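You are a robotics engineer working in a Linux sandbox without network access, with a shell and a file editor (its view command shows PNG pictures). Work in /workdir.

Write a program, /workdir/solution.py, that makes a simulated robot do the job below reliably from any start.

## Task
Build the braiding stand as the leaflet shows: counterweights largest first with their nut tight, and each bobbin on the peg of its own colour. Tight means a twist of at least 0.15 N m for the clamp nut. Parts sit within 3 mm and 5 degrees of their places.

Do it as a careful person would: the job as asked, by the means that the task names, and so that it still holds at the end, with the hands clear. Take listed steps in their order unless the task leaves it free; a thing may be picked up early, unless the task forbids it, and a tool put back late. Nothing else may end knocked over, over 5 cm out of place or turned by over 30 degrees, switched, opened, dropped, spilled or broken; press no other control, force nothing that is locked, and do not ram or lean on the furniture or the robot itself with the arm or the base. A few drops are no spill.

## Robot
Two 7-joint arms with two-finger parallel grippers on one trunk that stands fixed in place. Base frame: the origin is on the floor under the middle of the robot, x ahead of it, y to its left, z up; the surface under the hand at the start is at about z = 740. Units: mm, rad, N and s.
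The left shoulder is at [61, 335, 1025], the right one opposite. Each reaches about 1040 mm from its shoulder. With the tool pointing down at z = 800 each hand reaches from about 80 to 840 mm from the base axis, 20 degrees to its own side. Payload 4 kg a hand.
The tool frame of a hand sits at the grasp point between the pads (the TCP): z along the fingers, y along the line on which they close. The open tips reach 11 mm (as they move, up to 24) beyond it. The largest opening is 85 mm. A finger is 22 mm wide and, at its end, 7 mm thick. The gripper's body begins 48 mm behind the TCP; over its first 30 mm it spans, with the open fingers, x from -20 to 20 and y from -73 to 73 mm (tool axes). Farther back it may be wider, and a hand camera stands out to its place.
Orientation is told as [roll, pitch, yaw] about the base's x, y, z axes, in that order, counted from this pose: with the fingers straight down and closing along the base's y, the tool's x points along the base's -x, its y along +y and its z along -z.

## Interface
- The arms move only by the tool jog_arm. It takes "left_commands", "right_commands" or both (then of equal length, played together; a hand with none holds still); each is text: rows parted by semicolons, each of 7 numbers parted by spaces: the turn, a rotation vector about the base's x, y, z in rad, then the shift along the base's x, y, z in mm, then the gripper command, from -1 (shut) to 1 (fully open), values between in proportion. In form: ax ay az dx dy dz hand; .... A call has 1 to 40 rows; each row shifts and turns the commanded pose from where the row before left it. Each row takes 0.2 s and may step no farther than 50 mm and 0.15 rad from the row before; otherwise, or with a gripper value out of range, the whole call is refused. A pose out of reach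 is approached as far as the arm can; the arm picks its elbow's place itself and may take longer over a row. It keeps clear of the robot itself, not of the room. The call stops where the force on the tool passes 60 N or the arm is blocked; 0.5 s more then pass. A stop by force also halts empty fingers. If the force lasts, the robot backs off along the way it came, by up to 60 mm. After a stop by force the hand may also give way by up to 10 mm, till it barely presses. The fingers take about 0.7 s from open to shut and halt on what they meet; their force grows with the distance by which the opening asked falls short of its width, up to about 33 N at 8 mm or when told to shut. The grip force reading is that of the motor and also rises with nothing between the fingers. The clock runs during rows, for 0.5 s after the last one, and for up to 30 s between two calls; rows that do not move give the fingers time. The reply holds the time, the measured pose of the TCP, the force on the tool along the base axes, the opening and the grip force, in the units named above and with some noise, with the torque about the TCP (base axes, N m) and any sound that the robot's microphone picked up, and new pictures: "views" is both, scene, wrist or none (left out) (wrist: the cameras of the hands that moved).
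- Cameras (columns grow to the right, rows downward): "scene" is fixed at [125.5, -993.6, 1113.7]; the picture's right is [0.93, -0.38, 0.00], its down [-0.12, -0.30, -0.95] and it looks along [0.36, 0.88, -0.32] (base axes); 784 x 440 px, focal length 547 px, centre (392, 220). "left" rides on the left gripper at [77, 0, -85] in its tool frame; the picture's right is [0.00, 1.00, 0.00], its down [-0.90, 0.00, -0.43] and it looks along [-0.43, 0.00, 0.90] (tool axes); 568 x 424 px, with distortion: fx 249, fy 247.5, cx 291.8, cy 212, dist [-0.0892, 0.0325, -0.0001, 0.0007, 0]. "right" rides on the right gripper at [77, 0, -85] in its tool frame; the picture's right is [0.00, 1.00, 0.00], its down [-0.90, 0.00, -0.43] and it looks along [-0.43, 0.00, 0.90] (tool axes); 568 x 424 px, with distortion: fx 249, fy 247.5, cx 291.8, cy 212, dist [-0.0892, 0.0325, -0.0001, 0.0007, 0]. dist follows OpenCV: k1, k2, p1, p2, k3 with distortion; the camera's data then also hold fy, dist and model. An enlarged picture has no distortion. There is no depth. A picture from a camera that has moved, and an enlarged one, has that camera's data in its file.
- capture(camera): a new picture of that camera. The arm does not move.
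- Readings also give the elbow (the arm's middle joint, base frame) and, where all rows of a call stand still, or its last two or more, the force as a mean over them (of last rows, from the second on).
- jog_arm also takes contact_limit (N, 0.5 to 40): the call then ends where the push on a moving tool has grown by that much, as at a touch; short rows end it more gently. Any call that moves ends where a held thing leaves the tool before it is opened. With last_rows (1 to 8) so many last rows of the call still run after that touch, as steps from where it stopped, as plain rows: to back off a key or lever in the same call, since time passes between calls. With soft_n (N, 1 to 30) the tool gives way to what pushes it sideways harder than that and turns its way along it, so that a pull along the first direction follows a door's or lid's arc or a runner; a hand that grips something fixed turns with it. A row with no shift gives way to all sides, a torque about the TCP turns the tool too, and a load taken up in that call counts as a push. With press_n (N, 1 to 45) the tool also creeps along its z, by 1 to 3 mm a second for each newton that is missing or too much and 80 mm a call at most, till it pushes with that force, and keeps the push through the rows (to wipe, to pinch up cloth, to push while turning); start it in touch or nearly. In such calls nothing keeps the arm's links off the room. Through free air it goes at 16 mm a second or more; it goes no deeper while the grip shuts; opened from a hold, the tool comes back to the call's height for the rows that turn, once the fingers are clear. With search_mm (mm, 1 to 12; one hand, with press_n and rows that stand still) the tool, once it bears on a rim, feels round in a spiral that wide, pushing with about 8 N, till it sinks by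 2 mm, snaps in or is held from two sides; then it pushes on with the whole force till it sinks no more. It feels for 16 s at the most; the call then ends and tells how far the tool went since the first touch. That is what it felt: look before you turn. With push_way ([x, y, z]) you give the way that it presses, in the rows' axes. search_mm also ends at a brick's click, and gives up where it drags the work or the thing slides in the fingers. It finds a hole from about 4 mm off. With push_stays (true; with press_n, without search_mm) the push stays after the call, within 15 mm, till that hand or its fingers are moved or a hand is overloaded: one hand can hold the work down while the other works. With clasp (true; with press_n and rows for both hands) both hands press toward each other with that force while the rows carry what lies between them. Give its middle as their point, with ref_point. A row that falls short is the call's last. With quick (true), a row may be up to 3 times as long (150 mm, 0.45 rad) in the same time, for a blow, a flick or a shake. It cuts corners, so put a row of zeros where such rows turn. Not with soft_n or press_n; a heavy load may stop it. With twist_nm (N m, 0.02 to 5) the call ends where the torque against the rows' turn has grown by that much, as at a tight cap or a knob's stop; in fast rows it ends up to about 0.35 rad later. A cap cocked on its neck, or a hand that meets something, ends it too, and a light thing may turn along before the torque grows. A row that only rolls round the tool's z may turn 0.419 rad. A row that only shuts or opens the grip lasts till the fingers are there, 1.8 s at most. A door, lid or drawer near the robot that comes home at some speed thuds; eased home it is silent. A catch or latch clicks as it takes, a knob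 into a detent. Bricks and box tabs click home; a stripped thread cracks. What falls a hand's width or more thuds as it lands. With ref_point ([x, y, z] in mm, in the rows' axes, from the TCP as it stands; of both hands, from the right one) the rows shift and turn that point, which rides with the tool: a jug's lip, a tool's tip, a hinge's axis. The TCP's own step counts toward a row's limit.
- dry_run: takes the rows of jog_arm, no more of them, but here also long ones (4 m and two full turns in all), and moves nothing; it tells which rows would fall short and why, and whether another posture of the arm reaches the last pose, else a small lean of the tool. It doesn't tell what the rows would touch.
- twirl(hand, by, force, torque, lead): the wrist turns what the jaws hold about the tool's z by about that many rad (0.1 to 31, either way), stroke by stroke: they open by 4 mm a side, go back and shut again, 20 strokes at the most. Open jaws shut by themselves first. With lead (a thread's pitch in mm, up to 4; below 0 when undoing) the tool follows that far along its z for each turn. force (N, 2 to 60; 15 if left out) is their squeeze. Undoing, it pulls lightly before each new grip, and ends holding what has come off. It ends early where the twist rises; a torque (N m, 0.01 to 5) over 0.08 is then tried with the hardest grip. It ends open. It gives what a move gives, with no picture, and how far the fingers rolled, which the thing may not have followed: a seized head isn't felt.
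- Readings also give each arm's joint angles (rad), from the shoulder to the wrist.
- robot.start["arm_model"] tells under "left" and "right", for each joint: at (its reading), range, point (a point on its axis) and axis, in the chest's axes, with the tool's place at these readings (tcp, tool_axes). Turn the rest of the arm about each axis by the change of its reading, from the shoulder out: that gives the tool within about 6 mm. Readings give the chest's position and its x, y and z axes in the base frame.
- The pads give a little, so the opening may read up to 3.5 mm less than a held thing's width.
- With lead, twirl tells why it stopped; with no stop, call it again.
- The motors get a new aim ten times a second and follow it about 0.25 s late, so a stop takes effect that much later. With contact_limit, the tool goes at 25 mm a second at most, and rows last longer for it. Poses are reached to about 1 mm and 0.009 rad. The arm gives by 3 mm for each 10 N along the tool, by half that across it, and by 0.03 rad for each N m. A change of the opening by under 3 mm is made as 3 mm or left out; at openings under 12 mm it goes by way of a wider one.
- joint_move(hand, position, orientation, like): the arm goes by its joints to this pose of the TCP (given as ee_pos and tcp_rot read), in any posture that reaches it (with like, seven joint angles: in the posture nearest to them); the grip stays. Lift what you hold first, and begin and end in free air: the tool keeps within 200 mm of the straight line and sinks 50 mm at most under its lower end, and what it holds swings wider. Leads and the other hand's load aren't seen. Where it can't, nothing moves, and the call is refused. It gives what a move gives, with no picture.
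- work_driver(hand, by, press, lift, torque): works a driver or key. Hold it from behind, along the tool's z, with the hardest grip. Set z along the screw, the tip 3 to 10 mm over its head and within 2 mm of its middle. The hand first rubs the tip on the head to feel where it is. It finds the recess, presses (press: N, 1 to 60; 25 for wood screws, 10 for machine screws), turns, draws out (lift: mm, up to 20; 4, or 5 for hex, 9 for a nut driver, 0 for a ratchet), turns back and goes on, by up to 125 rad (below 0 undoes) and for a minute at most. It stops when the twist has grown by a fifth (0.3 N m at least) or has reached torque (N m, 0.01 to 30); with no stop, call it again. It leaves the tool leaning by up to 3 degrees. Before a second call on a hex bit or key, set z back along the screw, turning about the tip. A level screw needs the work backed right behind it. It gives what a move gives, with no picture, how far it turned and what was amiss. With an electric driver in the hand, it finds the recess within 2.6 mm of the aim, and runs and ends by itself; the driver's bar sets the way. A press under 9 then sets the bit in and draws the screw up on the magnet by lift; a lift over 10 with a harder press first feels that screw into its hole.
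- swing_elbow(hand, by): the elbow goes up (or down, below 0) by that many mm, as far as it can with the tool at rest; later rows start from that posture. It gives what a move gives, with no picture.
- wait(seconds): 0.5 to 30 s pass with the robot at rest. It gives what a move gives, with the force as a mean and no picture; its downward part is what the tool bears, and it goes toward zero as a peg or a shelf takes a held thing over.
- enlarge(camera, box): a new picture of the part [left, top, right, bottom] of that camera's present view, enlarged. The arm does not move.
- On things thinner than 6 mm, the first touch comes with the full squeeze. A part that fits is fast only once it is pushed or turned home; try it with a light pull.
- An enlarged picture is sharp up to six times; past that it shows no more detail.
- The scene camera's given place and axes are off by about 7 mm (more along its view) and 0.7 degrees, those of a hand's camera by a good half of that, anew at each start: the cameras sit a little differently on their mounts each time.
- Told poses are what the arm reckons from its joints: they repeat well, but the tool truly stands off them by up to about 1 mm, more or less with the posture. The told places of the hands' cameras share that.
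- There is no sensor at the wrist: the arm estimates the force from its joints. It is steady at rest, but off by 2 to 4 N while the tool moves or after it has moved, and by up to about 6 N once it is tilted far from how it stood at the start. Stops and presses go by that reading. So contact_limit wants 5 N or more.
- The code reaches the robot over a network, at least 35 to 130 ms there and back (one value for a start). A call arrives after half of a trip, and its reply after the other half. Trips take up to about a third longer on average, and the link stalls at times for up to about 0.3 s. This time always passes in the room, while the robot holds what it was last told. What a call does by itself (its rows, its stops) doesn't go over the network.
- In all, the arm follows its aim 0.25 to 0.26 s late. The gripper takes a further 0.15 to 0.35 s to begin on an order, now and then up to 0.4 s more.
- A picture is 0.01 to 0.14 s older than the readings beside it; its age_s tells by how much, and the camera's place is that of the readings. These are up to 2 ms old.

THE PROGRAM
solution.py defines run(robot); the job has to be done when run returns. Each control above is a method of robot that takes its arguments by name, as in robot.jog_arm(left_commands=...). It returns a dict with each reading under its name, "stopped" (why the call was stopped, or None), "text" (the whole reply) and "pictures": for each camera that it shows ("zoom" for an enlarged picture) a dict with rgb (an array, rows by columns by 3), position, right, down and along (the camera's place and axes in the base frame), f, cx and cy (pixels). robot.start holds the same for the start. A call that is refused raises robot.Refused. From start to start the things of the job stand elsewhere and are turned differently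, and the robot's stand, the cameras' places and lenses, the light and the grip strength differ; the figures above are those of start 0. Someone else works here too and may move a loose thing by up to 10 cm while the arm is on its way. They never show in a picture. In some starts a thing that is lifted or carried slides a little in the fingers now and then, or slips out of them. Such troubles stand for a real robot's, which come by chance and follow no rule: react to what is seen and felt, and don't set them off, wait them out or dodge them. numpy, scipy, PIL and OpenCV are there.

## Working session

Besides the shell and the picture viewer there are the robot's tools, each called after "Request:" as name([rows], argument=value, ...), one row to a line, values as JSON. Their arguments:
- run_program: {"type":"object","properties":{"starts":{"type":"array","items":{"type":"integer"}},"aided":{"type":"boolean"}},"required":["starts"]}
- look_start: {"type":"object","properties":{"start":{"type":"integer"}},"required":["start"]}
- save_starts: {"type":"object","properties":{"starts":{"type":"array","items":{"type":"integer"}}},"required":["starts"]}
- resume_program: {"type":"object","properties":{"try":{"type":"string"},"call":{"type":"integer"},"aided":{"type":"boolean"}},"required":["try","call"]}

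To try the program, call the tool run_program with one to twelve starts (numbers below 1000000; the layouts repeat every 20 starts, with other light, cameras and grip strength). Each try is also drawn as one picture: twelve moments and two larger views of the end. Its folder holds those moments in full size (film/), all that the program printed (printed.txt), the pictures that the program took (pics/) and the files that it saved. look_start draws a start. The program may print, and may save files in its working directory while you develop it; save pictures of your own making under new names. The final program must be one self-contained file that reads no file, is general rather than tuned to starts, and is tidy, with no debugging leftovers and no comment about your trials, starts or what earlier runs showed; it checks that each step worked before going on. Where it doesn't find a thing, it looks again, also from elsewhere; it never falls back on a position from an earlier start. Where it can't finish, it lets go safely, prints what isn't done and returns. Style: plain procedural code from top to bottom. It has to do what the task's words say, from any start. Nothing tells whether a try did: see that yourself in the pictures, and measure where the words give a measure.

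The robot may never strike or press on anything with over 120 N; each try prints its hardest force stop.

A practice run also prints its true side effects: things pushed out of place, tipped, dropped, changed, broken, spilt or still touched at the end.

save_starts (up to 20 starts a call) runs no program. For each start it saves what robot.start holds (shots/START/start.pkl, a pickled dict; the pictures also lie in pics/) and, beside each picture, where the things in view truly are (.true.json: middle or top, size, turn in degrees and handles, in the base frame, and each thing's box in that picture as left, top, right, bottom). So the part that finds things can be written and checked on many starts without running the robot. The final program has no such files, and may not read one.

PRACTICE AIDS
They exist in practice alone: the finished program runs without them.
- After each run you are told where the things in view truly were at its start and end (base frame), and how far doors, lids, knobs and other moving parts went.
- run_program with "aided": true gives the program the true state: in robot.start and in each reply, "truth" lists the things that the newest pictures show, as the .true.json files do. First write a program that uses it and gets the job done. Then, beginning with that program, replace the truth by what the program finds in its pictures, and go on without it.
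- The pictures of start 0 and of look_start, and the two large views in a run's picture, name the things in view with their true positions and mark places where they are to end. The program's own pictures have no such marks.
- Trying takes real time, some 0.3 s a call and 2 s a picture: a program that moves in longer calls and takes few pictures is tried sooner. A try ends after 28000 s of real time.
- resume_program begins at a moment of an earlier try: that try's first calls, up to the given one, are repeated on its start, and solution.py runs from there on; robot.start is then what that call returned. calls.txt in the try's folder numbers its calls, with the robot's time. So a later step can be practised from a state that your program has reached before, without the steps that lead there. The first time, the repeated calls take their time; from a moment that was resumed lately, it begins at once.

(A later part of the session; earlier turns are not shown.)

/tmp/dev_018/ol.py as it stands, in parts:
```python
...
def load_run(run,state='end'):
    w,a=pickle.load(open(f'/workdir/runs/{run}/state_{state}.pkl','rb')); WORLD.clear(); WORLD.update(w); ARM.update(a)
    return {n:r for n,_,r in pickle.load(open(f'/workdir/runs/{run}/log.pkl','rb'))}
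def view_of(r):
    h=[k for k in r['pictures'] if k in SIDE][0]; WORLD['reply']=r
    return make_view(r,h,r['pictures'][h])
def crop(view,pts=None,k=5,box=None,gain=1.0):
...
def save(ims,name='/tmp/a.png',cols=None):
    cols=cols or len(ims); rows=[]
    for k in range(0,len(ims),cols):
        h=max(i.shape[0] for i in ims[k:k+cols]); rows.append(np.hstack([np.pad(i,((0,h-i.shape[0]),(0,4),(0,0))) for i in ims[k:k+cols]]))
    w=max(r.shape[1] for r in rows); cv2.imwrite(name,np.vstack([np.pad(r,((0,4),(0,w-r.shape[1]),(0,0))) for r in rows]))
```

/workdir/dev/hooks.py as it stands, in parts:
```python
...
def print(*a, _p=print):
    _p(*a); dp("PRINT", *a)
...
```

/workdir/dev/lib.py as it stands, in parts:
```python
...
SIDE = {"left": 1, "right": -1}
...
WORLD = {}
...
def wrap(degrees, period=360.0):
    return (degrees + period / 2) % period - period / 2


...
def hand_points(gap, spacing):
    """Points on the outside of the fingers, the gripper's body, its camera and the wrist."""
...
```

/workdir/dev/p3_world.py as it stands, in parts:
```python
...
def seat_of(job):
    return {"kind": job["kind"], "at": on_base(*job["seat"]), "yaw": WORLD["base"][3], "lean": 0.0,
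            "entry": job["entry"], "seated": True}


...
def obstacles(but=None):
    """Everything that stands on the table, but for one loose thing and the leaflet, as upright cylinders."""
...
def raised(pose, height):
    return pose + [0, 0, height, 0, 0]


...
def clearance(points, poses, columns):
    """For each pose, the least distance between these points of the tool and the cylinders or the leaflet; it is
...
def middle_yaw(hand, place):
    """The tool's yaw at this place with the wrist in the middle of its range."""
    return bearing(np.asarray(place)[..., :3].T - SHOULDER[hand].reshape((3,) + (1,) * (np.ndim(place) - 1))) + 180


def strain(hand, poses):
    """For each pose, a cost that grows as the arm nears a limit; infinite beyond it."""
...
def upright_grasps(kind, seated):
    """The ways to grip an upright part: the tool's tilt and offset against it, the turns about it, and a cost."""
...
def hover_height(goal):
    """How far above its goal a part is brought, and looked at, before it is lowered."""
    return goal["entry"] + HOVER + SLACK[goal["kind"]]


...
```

View /tmp/a.png

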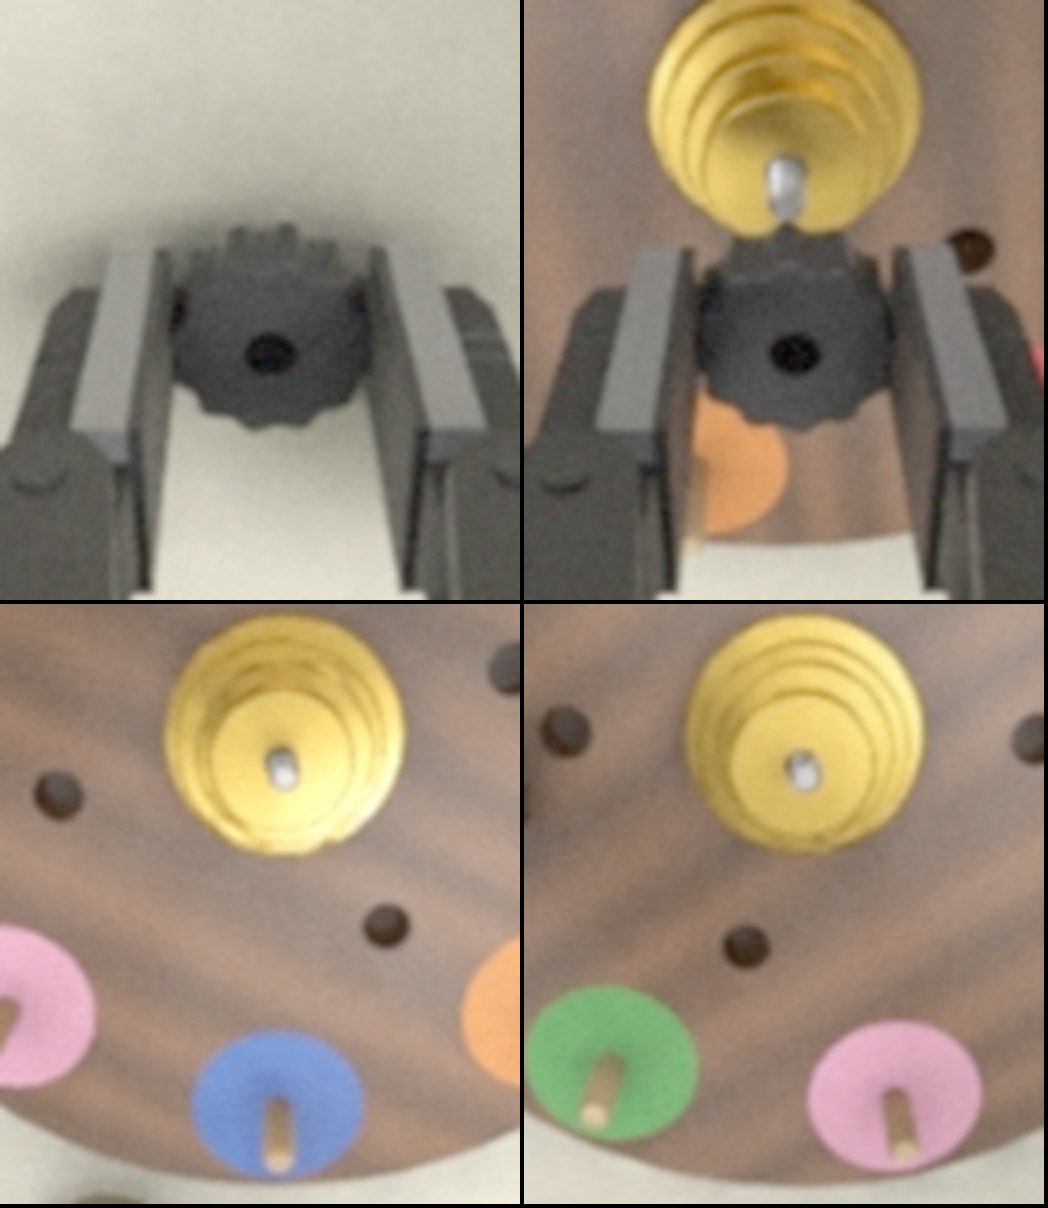

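```bash
cd /workdir; cat > /tmp/t8.py <<'E'
exec(open('/workdir/dev/ol.py').read())
L=load_run('019_start42','139'); ims=[]
for n in (160,192,175,178,181,163):
    v=view_of(L[n]); ims.append(crop(v,None,k=1,box=(0,0,568,424),gain=0.7))
save(ims,cols=3)
E
python3 /tmp/t8.py
```

```text
(no output)
```

View /tmp/a.png

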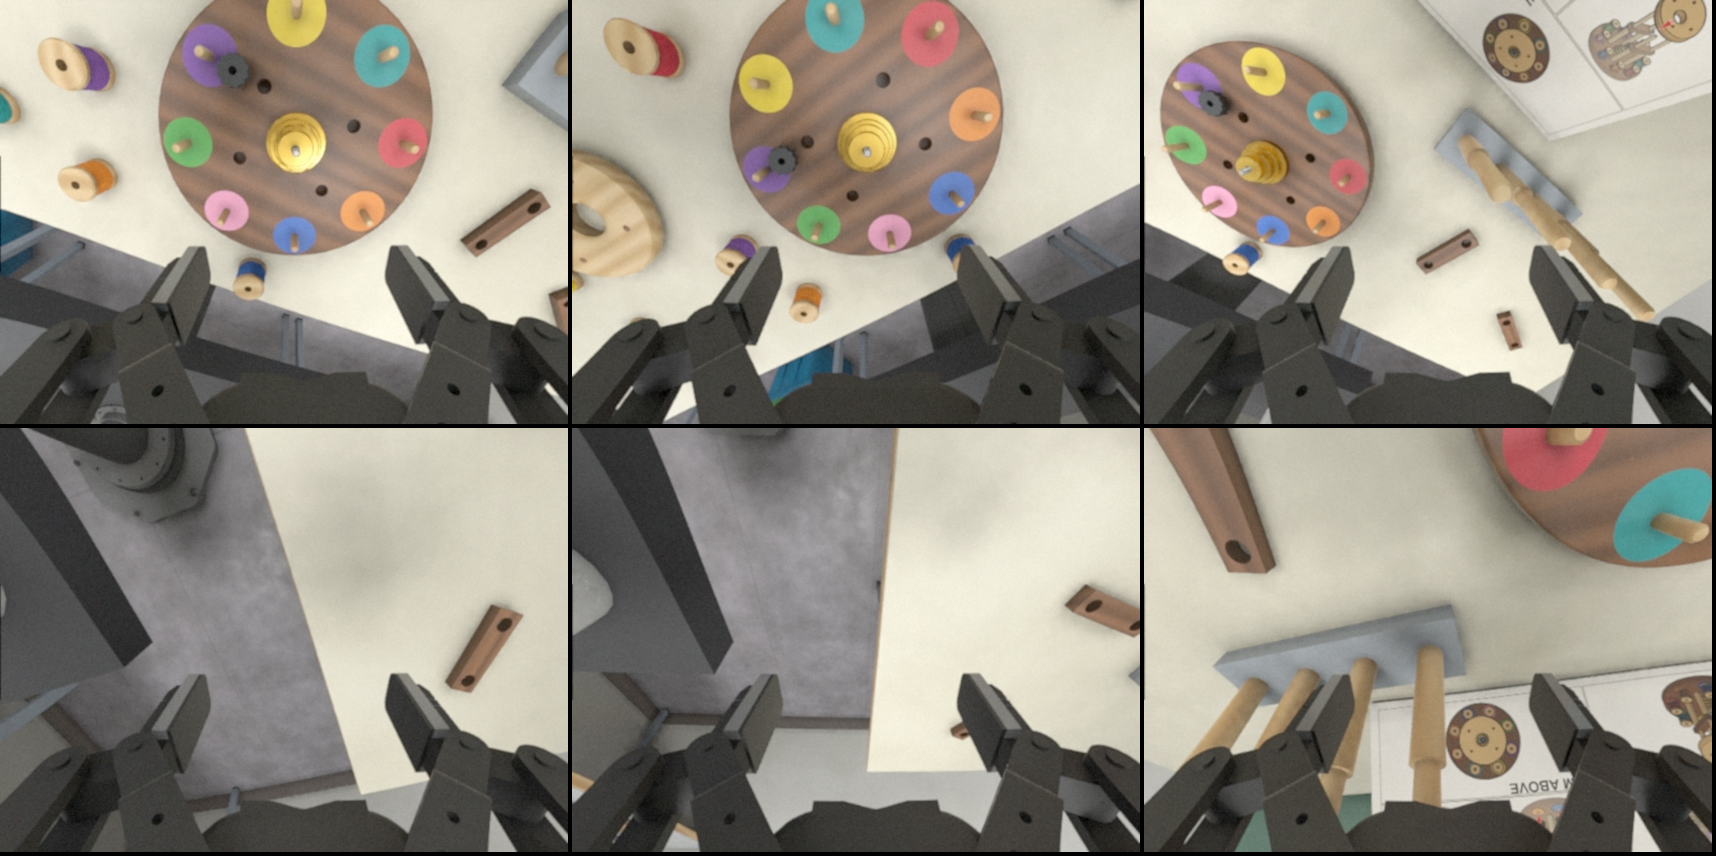

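```bash
cd /workdir; f=runs/019_start51/dev.txt; grep -n "PRINT" $f | head -5; n=$(grep -n "bobbin has left" $f | head -1 | cut -d: -f1); awk -v n=$n 'NR>=n-8 && NR<=n+62' $f | cut -c1-250 
```

```text
161:[114 t252] PRINT nut: the fingers shut to 0.0 mm on the nut
460:[290 t801] PRINT teal bobbin: the bobbin has left the fingers
505:[319 t852] PRINT teal bobbin: the left arm stopped 17 mm short: None
521:[328 t874] PRINT teal bobbin: the left arm stopped 19 mm short: None
537:[337 t896] PRINT teal bobbin: the left arm stopped 16 mm short: None
[286 t790]     jog_arm l 9 {'contact_limit': 10} [480.6 133.8 766.5] F [-0.4  0.   0.9] gap 50.0 q [ 0.1  0.8 -0.5  1.8  0.6  0.7 -0.4] 
[287 t792]     jog_arm l 1  [480.6 133.7 767. ] F [-0.1  0.   1. ] gap 35.1 q [ 0.1  0.8 -0.5  1.8  0.6  0.7 -0.4] 
[287 t794] fit bobbin foot [481.  133.8 740. ] d [ 0.  -0.2 -0. ] rot [ 0. -0.  3.] edge 0.92 cpu 0.5
[287 t794] fit bobbin foot [480.7 134.  739.4] d [ 0.4  0.  -0.6] rot [ 0.   0.2 -0. ] edge 0.96 cpu 0.2
[288 t794]     jog_arm l 6  [481.6 133.8 813. ] F [-0.9 -0.6 -1. ] gap 35.1 q [ 0.1  0.7 -0.5  1.7  0.5  0.8 -0.3] 
[288 t797] route 5 [838.  993.4 993.4 878.4 853.4] cpu 1.3
[290 t797]     jog_arm l 28  [481.4 133.9 967.7] F [-0.5 -0.6 -0.3] gap 21.9 q [ 0.   0.5 -0.7  1.5  0.3  1.2 -0.2] stopped in row 9 (left hand): the held thing left the tool
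[290 t797]       text: heard: thud
[290 t801] PRINT teal bobbin: the bobbin has left the fingers
[291 t801]     jog_arm l 1  [481.5 134.2 968.1] F [-0.4 -0.2 -0.6] gap 47.2 q [ 0.   0.5 -0.7  1.5  0.3  1.2 -0.2] 
[292 t802]     jog_arm l 5  [ 481.4  134.3 1017.6] F [ 0.7  1.  -0.4] gap 47.2 q [ 0.   0.5 -0.7  1.4  0.3  1.3 -0.2] 
[292 t804] look at [573.9 -81.6 802.4] left [594.9 -55.6 892.5  50.9   0. ]
[292 t804] route 2 [1017.6  892.5] cpu 0.0
[294 t804]     jog_arm l 17  [594.7 -55.6 893.5] F [-0.2  1.   1. ] gap 47.2 q [ 0.4  1.1 -0.9  0.7  0.8  1.5  1.3] 
[295 t808]     jog_arm l 1  [594.9 -55.7 892. ] F [1.  0.5 0.3] gap 85.3 q [ 0.4  1.1 -0.9  0.7  0.8  1.5  1.3] 
[295 t810] base True [479.37, -56.47, 764.13, 7.7] d [0.24, -0.04, 0.05, 0.06]
[295 t810] fit bobbin foot [574.  -86.4 764.4] d [-3.9 -3.  -0. ] rot [ 0. -0. -0.] edge 0.24 cpu 0.2
[295 t810] seated teal bobbin False
[295 t810] ==== STEP teal bobbin
[295 t810] look at [481.4 133.9 760. ] left [483.3 137.9 966.6  64.4   0. ]
[295 t810] route 2 [966.6 966.6] cpu 0.1
[297 t810]     jog_arm l 8  [483.4 137.4 967.1] F [-0.2  0.7 -1.1] gap 85.3 q [-0.2  0.7 -1.   1.5  0.6  1.3  1.1] 
[298 t813]     jog_arm l 1  [483.5 137.4 967.2] F [-0.2  0.8 -1.1] gap 85.3 q [-0.2  0.7 -1.   1.5  0.6  1.3  1.1] 
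[298 t815] stray [[521.0, 186.0, 755.0]]
[298 t815] look at [520.9 186.1 755. ] left [528.6 209.8 879.1  72.1   0. ]
[300 t815]     jog_arm l 3  [528.5 210.  879.7] F [ 0.5 -0.5  1.8] gap 85.3 q [-0.3  0.8 -0.9  1.6  0.7  1.1  1.1] 
[301 t818]     jog_arm l 1  [528.2 210.2 879.3] F [ 0.2 -0.1  0.7] gap 85.3 q [-0.3  0.8 -0.9  1.6  0.7  1.1  1.1] 
[301 t818] stray [[518.0, 182.0, 755.0]]
[301 t818] look at [518.5 182.5 755. ] left [551.8 282.5 825.1  71.6  45. ]
[303 t818]     jog_arm l 6  [551.8 282.9 826.2] F [-0.6 -0.6  2. ] gap 85.3 q [-0.8  1.3 -1.2  1.3  0.4  1.3  1.7] 
[304 t821]     jog_arm l 1  [551.2 283.3 825.1] F [ 0.1 -0.5  2.2] gap 85.3 q [-0.8  1.3 -1.2  1.3  0.4  1.3  1.7] 
[304 t822] FALLEN bobbin mid [516.9 179.4 758.4] yaw -126 lean 89 score 0.69 cpu 1.0 TRUE d [ 0.1 -0.4 -0.4] weighted bobbin tilt 90
[304 t822] plan teal bobbin left 59.06375066565319 [ 9.5  0.  24.7] [513.6 175.  768.   53.7 -30. ] [305.8  57.5 764.7 195.   59.1] cost 20 RELAY cpu 1.0
[306 t822]     jog_arm l 10  [514.1 174.5 833.6] F [-1.2  0.1  1.1] gap 85.3 q [ 0.3  0.8 -0.6  1.8  1.1  1.1  0.7] 
[307 t827]     jog_arm l 1  [513.9 174.8 833.2] F [-1.1  0.   1. ] gap 85.3 q [ 0.3  0.8 -0.6  1.8  1.1  1.1  0.7] 
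[308 t828]     jog_arm l 1  [513.6 174.7 811.7] F [-0.5  1.1 -1.1] gap 50.5 q [ 0.3  0.8 -0.6  1.8  1.2  1.1  0.7] 
[309 t829]     jog_arm l 9 {'contact_limit': 10} [513.5 174.6 767.7] F [0.1 0.3 0. ] gap 50.5 q [ 0.3  0.9 -0.6  1.8  1.2  1.1  0.6] 
[310 t832]     jog_arm l 1  [513.3 175.  767.8] F [0.1 1.  0.3] gap 35.1 q [ 0.3  0.9 -0.6  1.8  1.2  1.1  0.6] 
[311 t833]     jog_arm l 6  [514.6 175.  814.1] F [-0.1  0.4 -0.1] gap 35.1 q [ 0.3  0.8 -0.6  1.8  1.1  1.1  0.7] 
[311 t835] route 4 [904.1 904.1 904.1 812.9] cpu 0.2
[312 t835]       text: left hand would fall short: row 9, 10, 11 (row 9: the arm would meet the robot's body; short by 10.0 mm and 0.0 rad; another posture of the arm reaches the last pose)
[312 t835] WOULD FALL SHORT
[313 t835]     swing_elbow l 1 {'hand': 'left', 'by': 150} [514.3 174.9 813.7] F [ 0.   1.  -0.8] gap 35.1 q [ 0.5  0.7 -0.2  1.8  0.9  0.9  0.8] 
[313 t835]       text: left hand out of reach, approached as far as the arm can: row 1
[314 t837]       text: left hand would fall short: row 7, 9, 10, 11 (row 7: the arm would meet the robot's body; short by 8.0 mm and 0.105 rad; another posture of the arm reaches the last pose)
[314 t837] WOULD FALL SHORT
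[316 t837]     jog_arm l 19  [ 488.9  499.6 1086.3] F [-0.7 -0.7  0.3] gap 35.1 q [-0.3  0.4  0.2  1.3 -0.1  1.5  0.1] 
[317 t842]     joint_move l 1 {'hand': 'left'} [ 489.5  500.2 1084.3] F [-0.9  1.1  0. ] gap 35.1 q [-0.5  0.4 -0.2  1.3  0.1  1.5 -0. ] 
[317 t844] route 3 [1084.3 1084.3  812.9] cpu 0.0
[318 t844]     jog_arm l 32  [312.7  62.5 827.1] F [ 1.6  1.5 -2. ] gap 35.1 q [ 1.6  0.9  0.1  2.2  1.3  1.  -3.1] 
[318 t844]       text: left hand out of reach, approached as far as the arm can: row 32 (row 32: the arm would meet the robot's body; short by 16.0 mm and 0.0 rad)
[319 t851]     jog_arm l 1  [312.8  62.5 827.1] F [ 1.6  1.6 -2. ] gap 35.1 q [ 1.6  0.9  0.1  2.2  1.3  1.  -3.1] 
[319 t851]       text: left hand out of reach, approached as far as the arm can: row 1 (row 1: the arm would meet the robot's body; short by 16.0 mm and 0.0 rad)
[319 t852] PRINT teal bobbin: the left arm stopped 17 mm short: None
[320 t852]     jog_arm l 2  [312.8  62.5 827.1] F [ 1.6  1.6 -1.9] gap 35.1 q [ 1.6  0.9  0.1  2.2  1.3  1.  -3.1] 
[321 t853]       text: left hand would fall short: row 1, 3 (row 1: the arm would meet the robot's body; short by 16.0 mm and 0.0 rad; another posture of the arm reaches the last pose)
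[321 t853] WOULD FALL SHORT
[322 t853]     swing_elbow l 1 {'hand': 'left', 'by': 150} [312.8  62.5 827.1] F [ 1.5  1.5 -2. ] gap 35.1 q [ 1.6  0.9  0.1  2.2  1.3  1.  -3.1] 
[322 t853]       text: left hand out of reach, approached as far as the arm can: row 1
[323 t854]       text: left hand would fall short: row 1, 3 (row 1: the arm would meet the robot's body; short by 16.0 mm and 0.0 rad; another posture of the arm reaches the last pose)
[323 t854] WOULD FALL SHORT
[323 t854] route 3 [1085. 1085. 1085.] cpu 0.1
[325 t854]     jog_arm l 31  [ 489.2  499.4 1084.7] F [-0.1 -0.2 -0.9] gap 35.1 q [ 0.1  0.4  0.8  1.3 -0.3  1.5  0.3] 
[326 t862]     joint_move l 1 {'hand': 'left'} [ 490.3  500.2 1085.3] F [-1.4  0.2 -1. ] gap 35.1 q [-0.5  0.4 -0.2  1.3  0.1  1.5 -0. ] 
[326 t865] route 3 [1085.3 1085.3  812.9] cpu 0.1
[327 t865]     jog_arm l 32  [314.1  63.9 828.6] F [-0.4 -0.6 -0.9] gap 35.1 q [ 1.6  0.9  0.1  2.2  1.3  1.  -3.1] 
[327 t865]       text: left hand out of reach, approached as far as the arm can: row 32 (row 32: the arm would meet the robot's body; short by 20.0 mm and 0.0 rad)
[328 t873]     jog_arm l 1  [314.2  64.  828.8] F [-0.3 -0.7 -0.9] gap 35.1 q [ 1.6  0.9  0.1  2.2  1.3  1.  -3.1] 
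[328 t873]       text: left hand out of reach, approached as far as the arm can: row 1 (row 1: the arm would meet the robot's body; short by 19.0 mm and 0.0 rad)
[328 t874] PRINT teal bobbin: the left arm stopped 19 mm short: None
[329 t874]     jog_arm l 2  [314.2  64.  828.7] F [-0.4 -0.6 -0.9] gap 35.1 q [ 1.6  0.9  0.1  2.2  1.3  1.  -3.1] 
```

```bash
cd /workdir; f=runs/019_start50/dev.txt; n=$(grep -n "STEP teal" $f | head -1 | cut -d: -f1); awk -v n=$n 'NR>=n' $f | grep "plan\|PRINT\|STEP\|held\|lowered\|seated" | cut -c1-200 | head -90; echo; f=runs/019_start56/dev.txt; n=$(grep -n "STEP purple" $f | head -1 | cut -d: -f1); awk -v n=$n 'NR>=n' $f | grep "plan\|PRINT\|STEP\|look at\|route" | cut -c1-200 | head -40
```

```text
[250 t732] ==== STEP teal bobbin
[250 t732] plan teal bobbin right 53 [15.   0.  46.7] [523.4 219.2 786.7 260.   53. ] [773.5 -59.3 810.9 271.1  53. ] cost 132  cpu 7.1
[259 t766] PRINT teal bobbin: the right hand has no room to put the teal bobbin down
[263 t770] held True lean 0.3 TRUE d [ 1.  -0.9  0.6] tilt 1 cpu 0.2
[271 t782] seated teal bobbin False
[271 t782] ==== STEP teal bobbin
[271 t782] plan teal bobbin right 53 [15.   0.  46.7] [519.6 105.8 786.7 265.   53. ] [773.6 -58.6 811.  271.1  53. ] cost 116  cpu 2.8
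[277 t795] plan teal bobbin right 53 [15.   0.  46.7] [514.1 105.5 786.7 255.   53. ] [773.6 -58.6 811.  271.1  53. ] cost 114  cpu 5.8
[286 t816] PRINT teal bobbin: the right hand has no room to put the teal bobbin down
[290 t819] held True lean 0.2 TRUE d [ 2.7 -0.7  0.3] tilt 0 cpu 0.2
[298 t831] seated teal bobbin False
[298 t831] ==== STEP teal bobbin
[298 t831] plan teal bobbin right 53 [15.   0.  46.7] [519.7 105.5 786.7 266.3  53. ] [773.6 -58.6 811.1 271.1  53. ] cost 116  cpu 2.6
[305 t849] PRINT teal bobbin: the right hand has no room to put the teal bobbin down
[309 t852] held True lean 0.5 TRUE d [ 3.1 -1.1  0.2] tilt 1 cpu 0.6
[317 t864] seated teal bobbin False
[317 t864] ==== STEP teal bobbin
[317 t864] plan teal bobbin right 53 [15.   0.  46.7] [517.6 105.8 786.7 262.3  53. ] [773.9 -58.6 811.2 271.1  53. ] cost 116  cpu 2.6
[323 t877] plan teal bobbin right 53 [15.   0.  46.7] [514.1 103.5 786.7 255.   53. ] [773.9 -58.6 811.2 271.1  53. ] cost 114  cpu 11.9
[331 t905] PRINT teal bobbin: the right hand has no room to put the teal bobbin down
[335 t908] held True lean 0.1 TRUE d [ 1.1 -1.   0. ] tilt 0 cpu 0.1
[343 t920] seated teal bobbin False
[343 t920] ==== STEP teal bobbin
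[343 t920] plan teal bobbin right 53 [15.   0.  46.7] [520.  105.9 786.7 264.8  53. ] [773.8 -58.8 811.1 271.1  53. ] cost 116  cpu 2.6
[350 t937] PRINT teal bobbin: the right hand has no room to put the teal bobbin down
[354 t940] held True lean 0.1 TRUE d [ 2.9 -1.2  0.4] tilt 0 cpu 0.2
[362 t952] seated teal bobbin False
[362 t952] ==== STEP teal bobbin
[362 t952] plan teal bobbin right 53 [15.   0.  46.7] [518.3 105.8 786.7 264.8  53. ] [773.8 -58.8 811.2 271.1  53. ] cost 116  cpu 2.3
[368 t963] plan teal bobbin right 53 [15.   0.  46.7] [514.1 103.5 786.7 255.   53. ] [773.8 -58.8 811.2 271.1  53. ] cost 114  cpu 9.6
[376 t987] PRINT teal bobbin: the right hand has no room to put the teal bobbin down
[380 t990] held True lean 0.4 TRUE d [ 3.3 -1.3 -0.3] tilt 0 cpu 0.3
[388 t1001] seated teal bobbin False
[388 t1001] ==== STEP teal bobbin
[388 t1001] plan teal bobbin right 53 [15.   0.  46.7] [518.7 105.  786.7 263.   53. ] [773.9 -58.7 811.1 271.   53. ] cost 116  cpu 2.4
[394 t1012] plan teal bobbin right 53 [15.   0.  46.7] [514.1 103.5 786.7 255.   53. ] [773.9 -58.7 811.1 271.   53. ] cost 114  cpu 10.2
[401 t1036] PRINT teal bobbin: the right hand has no room to put the teal bobbin down
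[405 t1039] held True lean 0.3 TRUE d [ 3.4 -0.9 -0.2] tilt 0 cpu 0.4
[413 t1051] seated teal bobbin False
[413 t1051] ==== STEP teal bobbin
[413 t1051] plan teal bobbin right 53 [15.   0.  46.7] [520.6 105.8 786.7 265.7  53. ] [773.6 -58.8 811.1 271.2  53. ] cost 116  cpu 2.7
[420 t1070] PRINT teal bobbin: the right hand has no room to put the teal bobbin down
[424 t1073] held True lean 0.2 TRUE d [ 3.1 -0.1  0.1] tilt 0 cpu 0.1
[432 t1084] seated teal bobbin False
[432 t1084] ==== STEP teal bobbin
[432 t1084] plan teal bobbin right 53 [15.   0.  46.7] [519.2 106.3 786.7 264.7  53. ] [773.7 -58.5 811.1 271.1  53. ] cost 116  cpu 2.4
[438 t1096] plan teal bobbin right 53 [15.   0.  46.7] [516.1 101.5 786.7 255.   53. ] [773.7 -58.5 811.1 271.1  53. ] cost 113  cpu 6.3
[444 t1110] plan teal bobbin right 53 [15.   0.  46.7] [514.1 101.5 786.7 255.   53. ] [773.7 -58.5 811.1 271.1  53. ] cost 113  cpu 5.9
[452 t1130] PRINT teal bobbin: the right hand has no room to put the teal bobbin down
[456 t1133] held True lean 0.5 TRUE d [ 1.2 -0.6 -0.5] tilt 1 cpu 0.1
[464 t1145] seated teal bobbin False
[464 t1145] ==== STEP teal bobbin
[464 t1145] plan teal bobbin right 53 [15.   0.  46.7] [519.2 105.2 786.7 265.   53. ] [773.7 -58.9 811.1 271.1  53. ] cost 116  cpu 2.1
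[470 t1155] plan teal bobbin right 53 [15.   0.  46.7] [514.1 105.5 786.7 255.   53. ] [773.7 -58.9 811.1 271.1  53. ] cost 114  cpu 4.9
[477 t1174] PRINT teal bobbin: the right hand has no room to put the teal bobbin down
[481 t1176] held True lean 0.6 TRUE d [ 2.9 -0.6  0.7] tilt 1 cpu 0.3
[489 t1188] seated teal bobbin False
[489 t1188] ==== STEP teal bobbin
[489 t1188] plan teal bobbin right 53 [15.   0.  46.7] [519.4 105.6 786.7 264.7  53. ] [773.9 -58.7 811.  271.1  53. ] cost 116  cpu 2.3
[498 t1209] PRINT teal bobbin: the right hand has no room to put the teal bobbin down
[502 t1212] held True lean 0.2 TRUE d [ 1.3 -0.4  0.1] tilt 1 cpu 0.2
[510 t1223] seated teal bobbin False
[510 t1223] ==== STEP teal bobbin
[510 t1223] plan teal bobbin right 53 [15.   0.  46.7] [519.4 105.9 786.7 265.8  53. ] [773.7 -58.5 811.1 271.1  53. ] cost 116  cpu 2.7
[521 t1253] held True lean 0.1 TRUE d [ 2.8 -0.4 -0.2] tilt 0 cpu 0.2
[524 t1257] lowered, left 25.6 foot off [ 0.4 -0.2 25.6]
[528 t1260] held True lean 0.1 TRUE d [ 3.   0.2 -0.2] tilt 0 cpu 0.2
[532 t1267] lowered, left 0.0 foot off [-1.4 -0.2  0. ]
[534 t1270] seated teal bobbin True
[534 t1270] ==== STEP red bobbin
[534 t1270] plan red bobbin right 39 [ 3.6  0.  28.9] [501.7 296.4 768.9 265.   39. ] [ 726.3 -105.4  793.3  271.1   39. ] cost 56  cpu 2.7
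[534 t1270] PRINT red bobbin: the right arm has no free way to [502. 296. 834.]
[539 t1280] seated red bobbin False
[539 t1280] ==== STEP red bobbin
[539 t1280] plan red bobbin right 39 [ 3.6  0.  28.9] [501.7 296.4 768.9 265.   39. ] [ 726.4 -105.8  793.2  271.1   39. ] cost 58  cpu 3.1
[549 t1309] held True lean 0.2 TRUE d [ 1.5 -0.3 -0. ] tilt 0 cpu 0.1
[556 t1319] lowered, left -0.2 foot off [-0.5 -0.2 -0.2]
[558 t1322] seated red bobbin True
[558 t1322] ==== STEP orange bobbin
[558 t1322] plan orange bobbin right -14 [-1.7  0.  29.1] [441.3 236.9 769.1 140.  -14. ] [ 651.6 -111.7  793.4   86.1  -14. ] cost 47  cpu 3.5
[568 t1350] held True lean 0.3 cpu 0.2
[571 t1356] lowered, left -0.5 foot off [ 0.2  0.1 -0.5]
[573 t1359] seated orange bobbin True
[573 t1359] ==== STEP blue bobbin
[573 t1359] plan blue bobbin left 4 [ 0.5  0.  27.8] [609.6 409.8 767.8 200.    4. ] [592.4 -63.4 792.  216.1   4. ] cost 13  cpu 5.2
[586 t1393] held True lean 0.1 cpu 0.2
[590 t1400] lowered, left -0.6 foot off [ 0.1 -0.2 -0.6]
[592 t1403] seated blue bobbin True
[592 t1403] ==== STEP pink bobbin
[592 t1403] plan pink bobbin left 4 [ 0.5  0.  27.8] [499.7 455.7 767.8 225.    4. ] [585.   10.9 792.1 226.    4. ] cost 17  cpu 3.5

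[221 t633] ==== STEP purple bobbin
[221 t633] plan purple bobbin left 0 [ 0.   0.  27.1] [436.  456.  767.1 235.    0. ] [ 525.  -180.   767.1  235.     0. ] cost 19 RELAY cpu 45.0
[221 t633] route 5 [ 944.4 1085.  1085.  1110.  1085. ] cpu 0.3
[230 t681] route 3 [864.9 864.9 814.9] cpu 1.8
[238 t697] ==== STEP purple bobbin
[238 t697] PRINT purple bobbin: no hand can bring the purple bobbin to its place
[240 t729] look at [706.1  50.2 802.4] right [670.  -14.4 863.7 240.8  30. ]
[245 t740] ==== STEP purple bobbin
[245 t740] plan purple bobbin left 0 [ 0.   0.  37.1] [ 525.3 -180.1  777.1  199.8    0. ] [706.5  50.3 801.4 141.7   0. ] cost 63  cpu 3.8
[254 t764] route 2 [863.7 863.7] cpu 0.6
[262 t778] ==== STEP yellow bobbin
[262 t778] plan yellow bobbin left -4 [-0.5  0.  27.8] [388.4 317.7 767.8 145.   -4. ] [653.4  -5.1 792.2  51.7  -4. ] cost 20  cpu 4.6
[262 t778] PRINT yellow bobbin: the left arm has no free way to [388. 318. 833.]
[264 t786] look at [653.7  -4.8 802.3] left [637.  -33.8 892.5 240.2   0. ]
[264 t786] PRINT yellow bobbin: the left arm has no free way to [637. -34. 892.]
[266 t790] look at [653.7  -4.8 802.3] left [637.  -33.8 892.5 240.2   0. ]
[266 t790] route 3 [1028.5 1028.5  892.5] cpu 0.1
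[269 t798] ==== STEP yellow bobbin
[269 t798] plan yellow bobbin left 4 [ 0.5  0.  27.8] [388.2 317.6 767.8 290.    4. ] [653.7  -5.1 792.2 231.8   4. ] cost 22  cpu 4.6
[269 t798] route 5 [917.5 982.5 982.5 857.8 832.8] cpu 0.6
[276 t819] route 5 [839.6 994.  994.  879.  854. ] cpu 1.3
[288 t841] ==== STEP teal bobbin
[288 t841] plan teal bobbin left 4 [ 0.5  0.  27.8] [447.6 129.7 767.8 215.    4. ] [579.   -7.4 792.3 241.8   4. ] cost 15  cpu 5.5
[288 t841] route 5 [ 865.2 1040.2 1040.2  857.8  832.8] cpu 1.2
[295 t863] route 5 [855. 855. 855. 855. 855.] cpu 1.1
[303 t878] ==== STEP red bobbin
[303 t878] plan red bobbin left -14 [-1.7  0.  29.1] [767.2 288.5 769.1  60.  -14. ] [522.9  43.9 793.6  11.8 -14. ] cost 31  cpu 4.9
[303 t878] route 3 [981.7 981.7 834.1] cpu 1.2
[310 t903] route 4 [855.9 855.9 855.9 855.9] cpu 1.1
[320 t922] ==== STEP orange bobbin
[320 t922] plan orange bobbin left -14 [-2.9  0.  39.1] [421.  195.2 779.1  70.  -14. ] [519.7 119.8 803.6   6.7 -14. ] cost 30  cpu 4.6
[320 t922] route 3 [869.1 869.1 844.1] cpu 0.2
[327 t941] route 2 [866.4 866.4] cpu 0.2
[335 t954] ==== STEP blue bobbin
[335 t954] plan blue bobbin left 4 [ 0.5  0.  27.8] [456.2 382.4 767.8  70.    4. ] [573.9 175.1 792.3  51.7   4. ] cost 17  cpu 2.5
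[350 t980] ==== STEP pink bobbin
[350 t980] plan pink bobbin left 4 [ 0.5  0.  27.8] [550.  480.5 767.8  90.    4. ] [648.1 177.2 792.2 131.7   4. ] cost 14  cpu 2.1
[357 t995] route 2 [854.8 854.8] cpu 0.2
[369 t1012] ==== STEP green bobbin
[369 t1012] plan green bobbin left -4 [-0.5  0.  27.8] [548.3 547.7 767.8 135.   -4. ] [703.4 125.1 792.2 221.8  -4. ] cost 37  cpu 3.0
```

```bash
cd /workdir; cat > /tmp/t9.py <<'E'
exec(open('/workdir/dev/ol.py').read())
def scan(run,st):
    L=load_run(run,st); WORLD['reply']=L[max(n for n in L if n<=int(st))]
    job=WORLD['jobs'][0]; seat=seat_of(job); cols=obstacles(); print(run,job['name'],seat['at'],'base',WORLD['base'],'leaflet',WORLD['leaflet'])
    for hand in SIDE:
      for g in upright_grasps('bobbin',True):
        turns=np.arange(0,360,2.0); middle=middle_yaw(hand,seat['at']); yaws=middle+wrap(seat['yaw']+turns-middle)
        poses=np.c_[seat['at']+Rotation.from_euler('Z',yaws,degrees=True).apply(g['offset']),yaws,np.full(len(yaws),g['tilt'])]
        s=np.maximum(strain(hand,poses),strain(hand,raised(poses,hover_height(seat)))); room=clearance(hand_points(50,9),poses,cols[cols[:,3]>765])
        ok=np.isfinite(s)
        if ok.any():
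            k=np.argmax(np.where(ok,room,-99))
            if room[k]>-3: print('  ',hand,'tilt',g['tilt'],'h %.0f'%g['height'],'yaw %.0f room %.1f strain %.0f'%(yaws[k],room[k],s[k]),'n',int((ok&(room>1)).sum()))
scan('019_start50','271'); scan('019_start56','238')
E
python3 /tmp/t9.py
```

```text
019_start50 teal bobbin [773.28 -43.6  764.33] base [679.26 -15.98 764.03   6.13] leaflet [903.5    2.47  -1.5 ]
   left tilt 32 h 34 yaw 98 room -1.4 strain 12 n 0
   left tilt 39 h 29 yaw 98 room -1.4 strain 4 n 0
   left tilt 39 h 34 yaw 102 room 0.1 strain 1 n 0
   right tilt 14 h 22 yaw 212 room -3.0 strain 3 n 0
   right tilt 14 h 27 yaw 170 room -2.6 strain 8 n 0
   right tilt 14 h 32 yaw 170 room -1.9 strain 8 n 0
   right tilt -14 h 22 yaw 32 room -3.0 strain 13 n 0
   right tilt -14 h 27 yaw 350 room -2.6 strain 11 n 0
   right tilt -14 h 32 yaw 30 room -1.8 strain 14 n 0
   right tilt 53 h 35 yaw 272 room 1.4 strain 10 n 1
   right tilt 60 h 36 yaw 272 room 1.9 strain 12 n 2
019_start56 purple bobbin [706.1   50.24 764.4 ] base [614.5   85.06 764.1  -88.31] leaflet [841.99 100.1    1.5 ]
   left tilt 0 h 21 yaw 324 room 3.4 strain 17 n 10
   left tilt 0 h 26 yaw 142 room 4.2 strain 8 n 10
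   left tilt 0 h 31 yaw 142 room 4.2 strain 9 n 10
   left tilt 4 h 21 yaw 138 room -1.9 strain 1 n 0
   left tilt 4 h 26 yaw 138 room -2.0 strain 1 n 0
   left tilt 4 h 31 yaw 138 room -2.4 strain 1 n 0
   left tilt -4 h 21 yaw 328 room -2.6 strain 11 n 0
   left tilt -4 h 26 yaw 328 room -2.6 strain 11 n 0
   left tilt -4 h 31 yaw 326 room -2.4 strain 11 n 0
   left tilt 8 h 32 yaw 152 room -2.6 strain 0 n 0
   right tilt 26 h 33 yaw 280 room -2.9 strain 11 n 0
   right tilt 32 h 34 yaw 282 room -2.4 strain 10 n 0
   right tilt 39 h 34 yaw 284 room -1.3 strain 11 n 0
   right tilt 46 h 35 yaw 284 room -0.7 strain 9 n 0
   right tilt 53 h 30 yaw 278 room -2.9 strain 0 n 0
   right tilt 53 h 35 yaw 284 room 0.1 strain 8 n 0
   right tilt 60 h 36 yaw 284 room 0.7 strain 10 n 0
```

View /workdir/runs/019_start50/film.png

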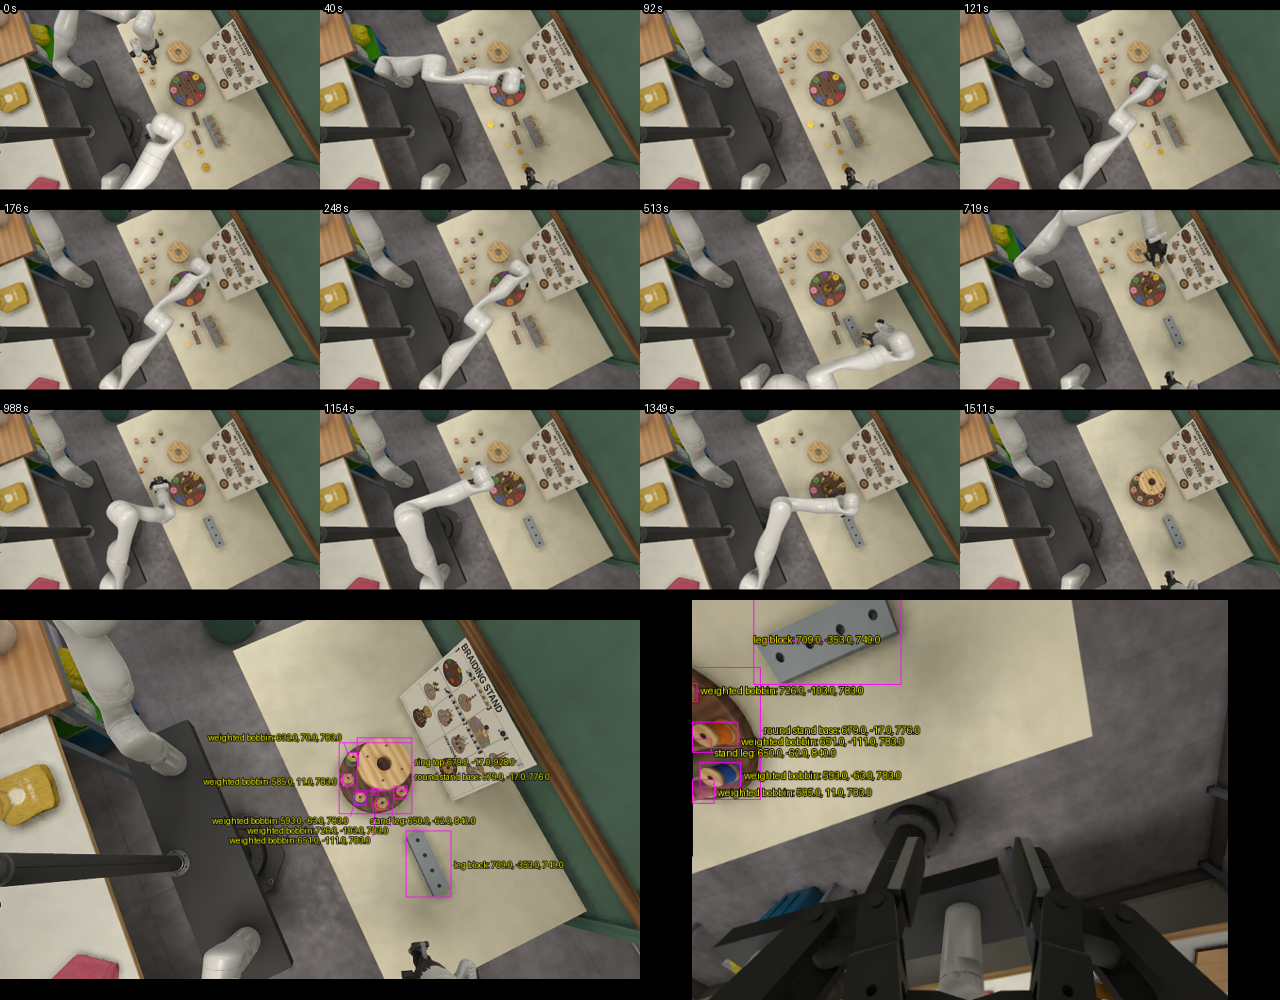

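```bash
cd /workdir; sed -i 's/hand_points(50,9)/hand_points(42,9)/; s/room\[k\]>-3/room[k]>0/' /tmp/t9.py; python3 /tmp/t9.py; sed 's/,yaws,np.full/+[0,0,10],yaws,np.full/' /tmp/t9.py > /tmp/t9b.py; echo drop10; python3 /tmp/t9b.py
```

```text
019_start50 teal bobbin [773.28 -43.6  764.33] base [679.26 -15.98 764.03   6.13] leaflet [903.5    2.47  -1.5 ]
   right tilt 53 h 35 yaw 272 room 1.7 strain 10 n 1
   right tilt 60 h 36 yaw 272 room 5.5 strain 12 n 3
019_start56 purple bobbin [706.1   50.24 764.4 ] base [614.5   85.06 764.1  -88.31] leaflet [841.99 100.1    1.5 ]
   left tilt 0 h 21 yaw 324 room 3.4 strain 17 n 10
   left tilt 0 h 26 yaw 142 room 4.2 strain 8 n 10
   left tilt 0 h 31 yaw 142 room 4.2 strain 9 n 10
   right tilt 32 h 29 yaw 282 room 0.5 strain 9 n 0
   right tilt 32 h 34 yaw 282 room 1.1 strain 10 n 2
   right tilt 39 h 29 yaw 282 room 0.6 strain 6 n 0
   right tilt 39 h 34 yaw 284 room 1.7 strain 11 n 5
   right tilt 46 h 30 yaw 280 room 0.7 strain 2 n 0
   right tilt 46 h 35 yaw 284 room 2.1 strain 9 n 6
   right tilt 53 h 30 yaw 280 room 0.8 strain 1 n 0
   right tilt 53 h 35 yaw 284 room 2.6 strain 8 n 7
   right tilt 60 h 31 yaw 280 room 0.6 strain 2 n 0
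   right tilt 60 h 36 yaw 284 room 3.1 strain 10 n 8
drop10
019_start50 teal bobbin [773.28 -43.6  764.33] base [679.26 -15.98 764.03   6.13] leaflet [903.5    2.47  -1.5 ]
   right tilt 53 h 35 yaw 272 room 1.7 strain 11 n 1
   right tilt 60 h 36 yaw 272 room 5.5 strain 11 n 3
019_start56 purple bobbin [706.1   50.24 764.4 ] base [614.5   85.06 764.1  -88.31] leaflet [841.99 100.1    1.5 ]
   left tilt 0 h 21 yaw 142 room 4.2 strain 8 n 10
   left tilt 0 h 26 yaw 142 room 4.2 strain 9 n 10
   left tilt 0 h 31 yaw 142 room 4.2 strain 11 n 10
   right tilt 32 h 29 yaw 282 room 0.5 strain 10 n 0
   right tilt 32 h 34 yaw 282 room 1.1 strain 11 n 2
   right tilt 39 h 29 yaw 282 room 0.6 strain 7 n 0
   right tilt 39 h 34 yaw 284 room 1.7 strain 11 n 5
   right tilt 46 h 30 yaw 280 room 0.7 strain 2 n 0
   right tilt 46 h 35 yaw 284 room 2.1 strain 9 n 6
   right tilt 53 h 30 yaw 280 room 0.8 strain 1 n 0
   right tilt 53 h 35 yaw 284 room 2.6 strain 9 n 7
   right tilt 60 h 31 yaw 280 room 0.6 strain 2 n 0
   right tilt 60 h 36 yaw 284 room 3.1 strain 10 n 8
```

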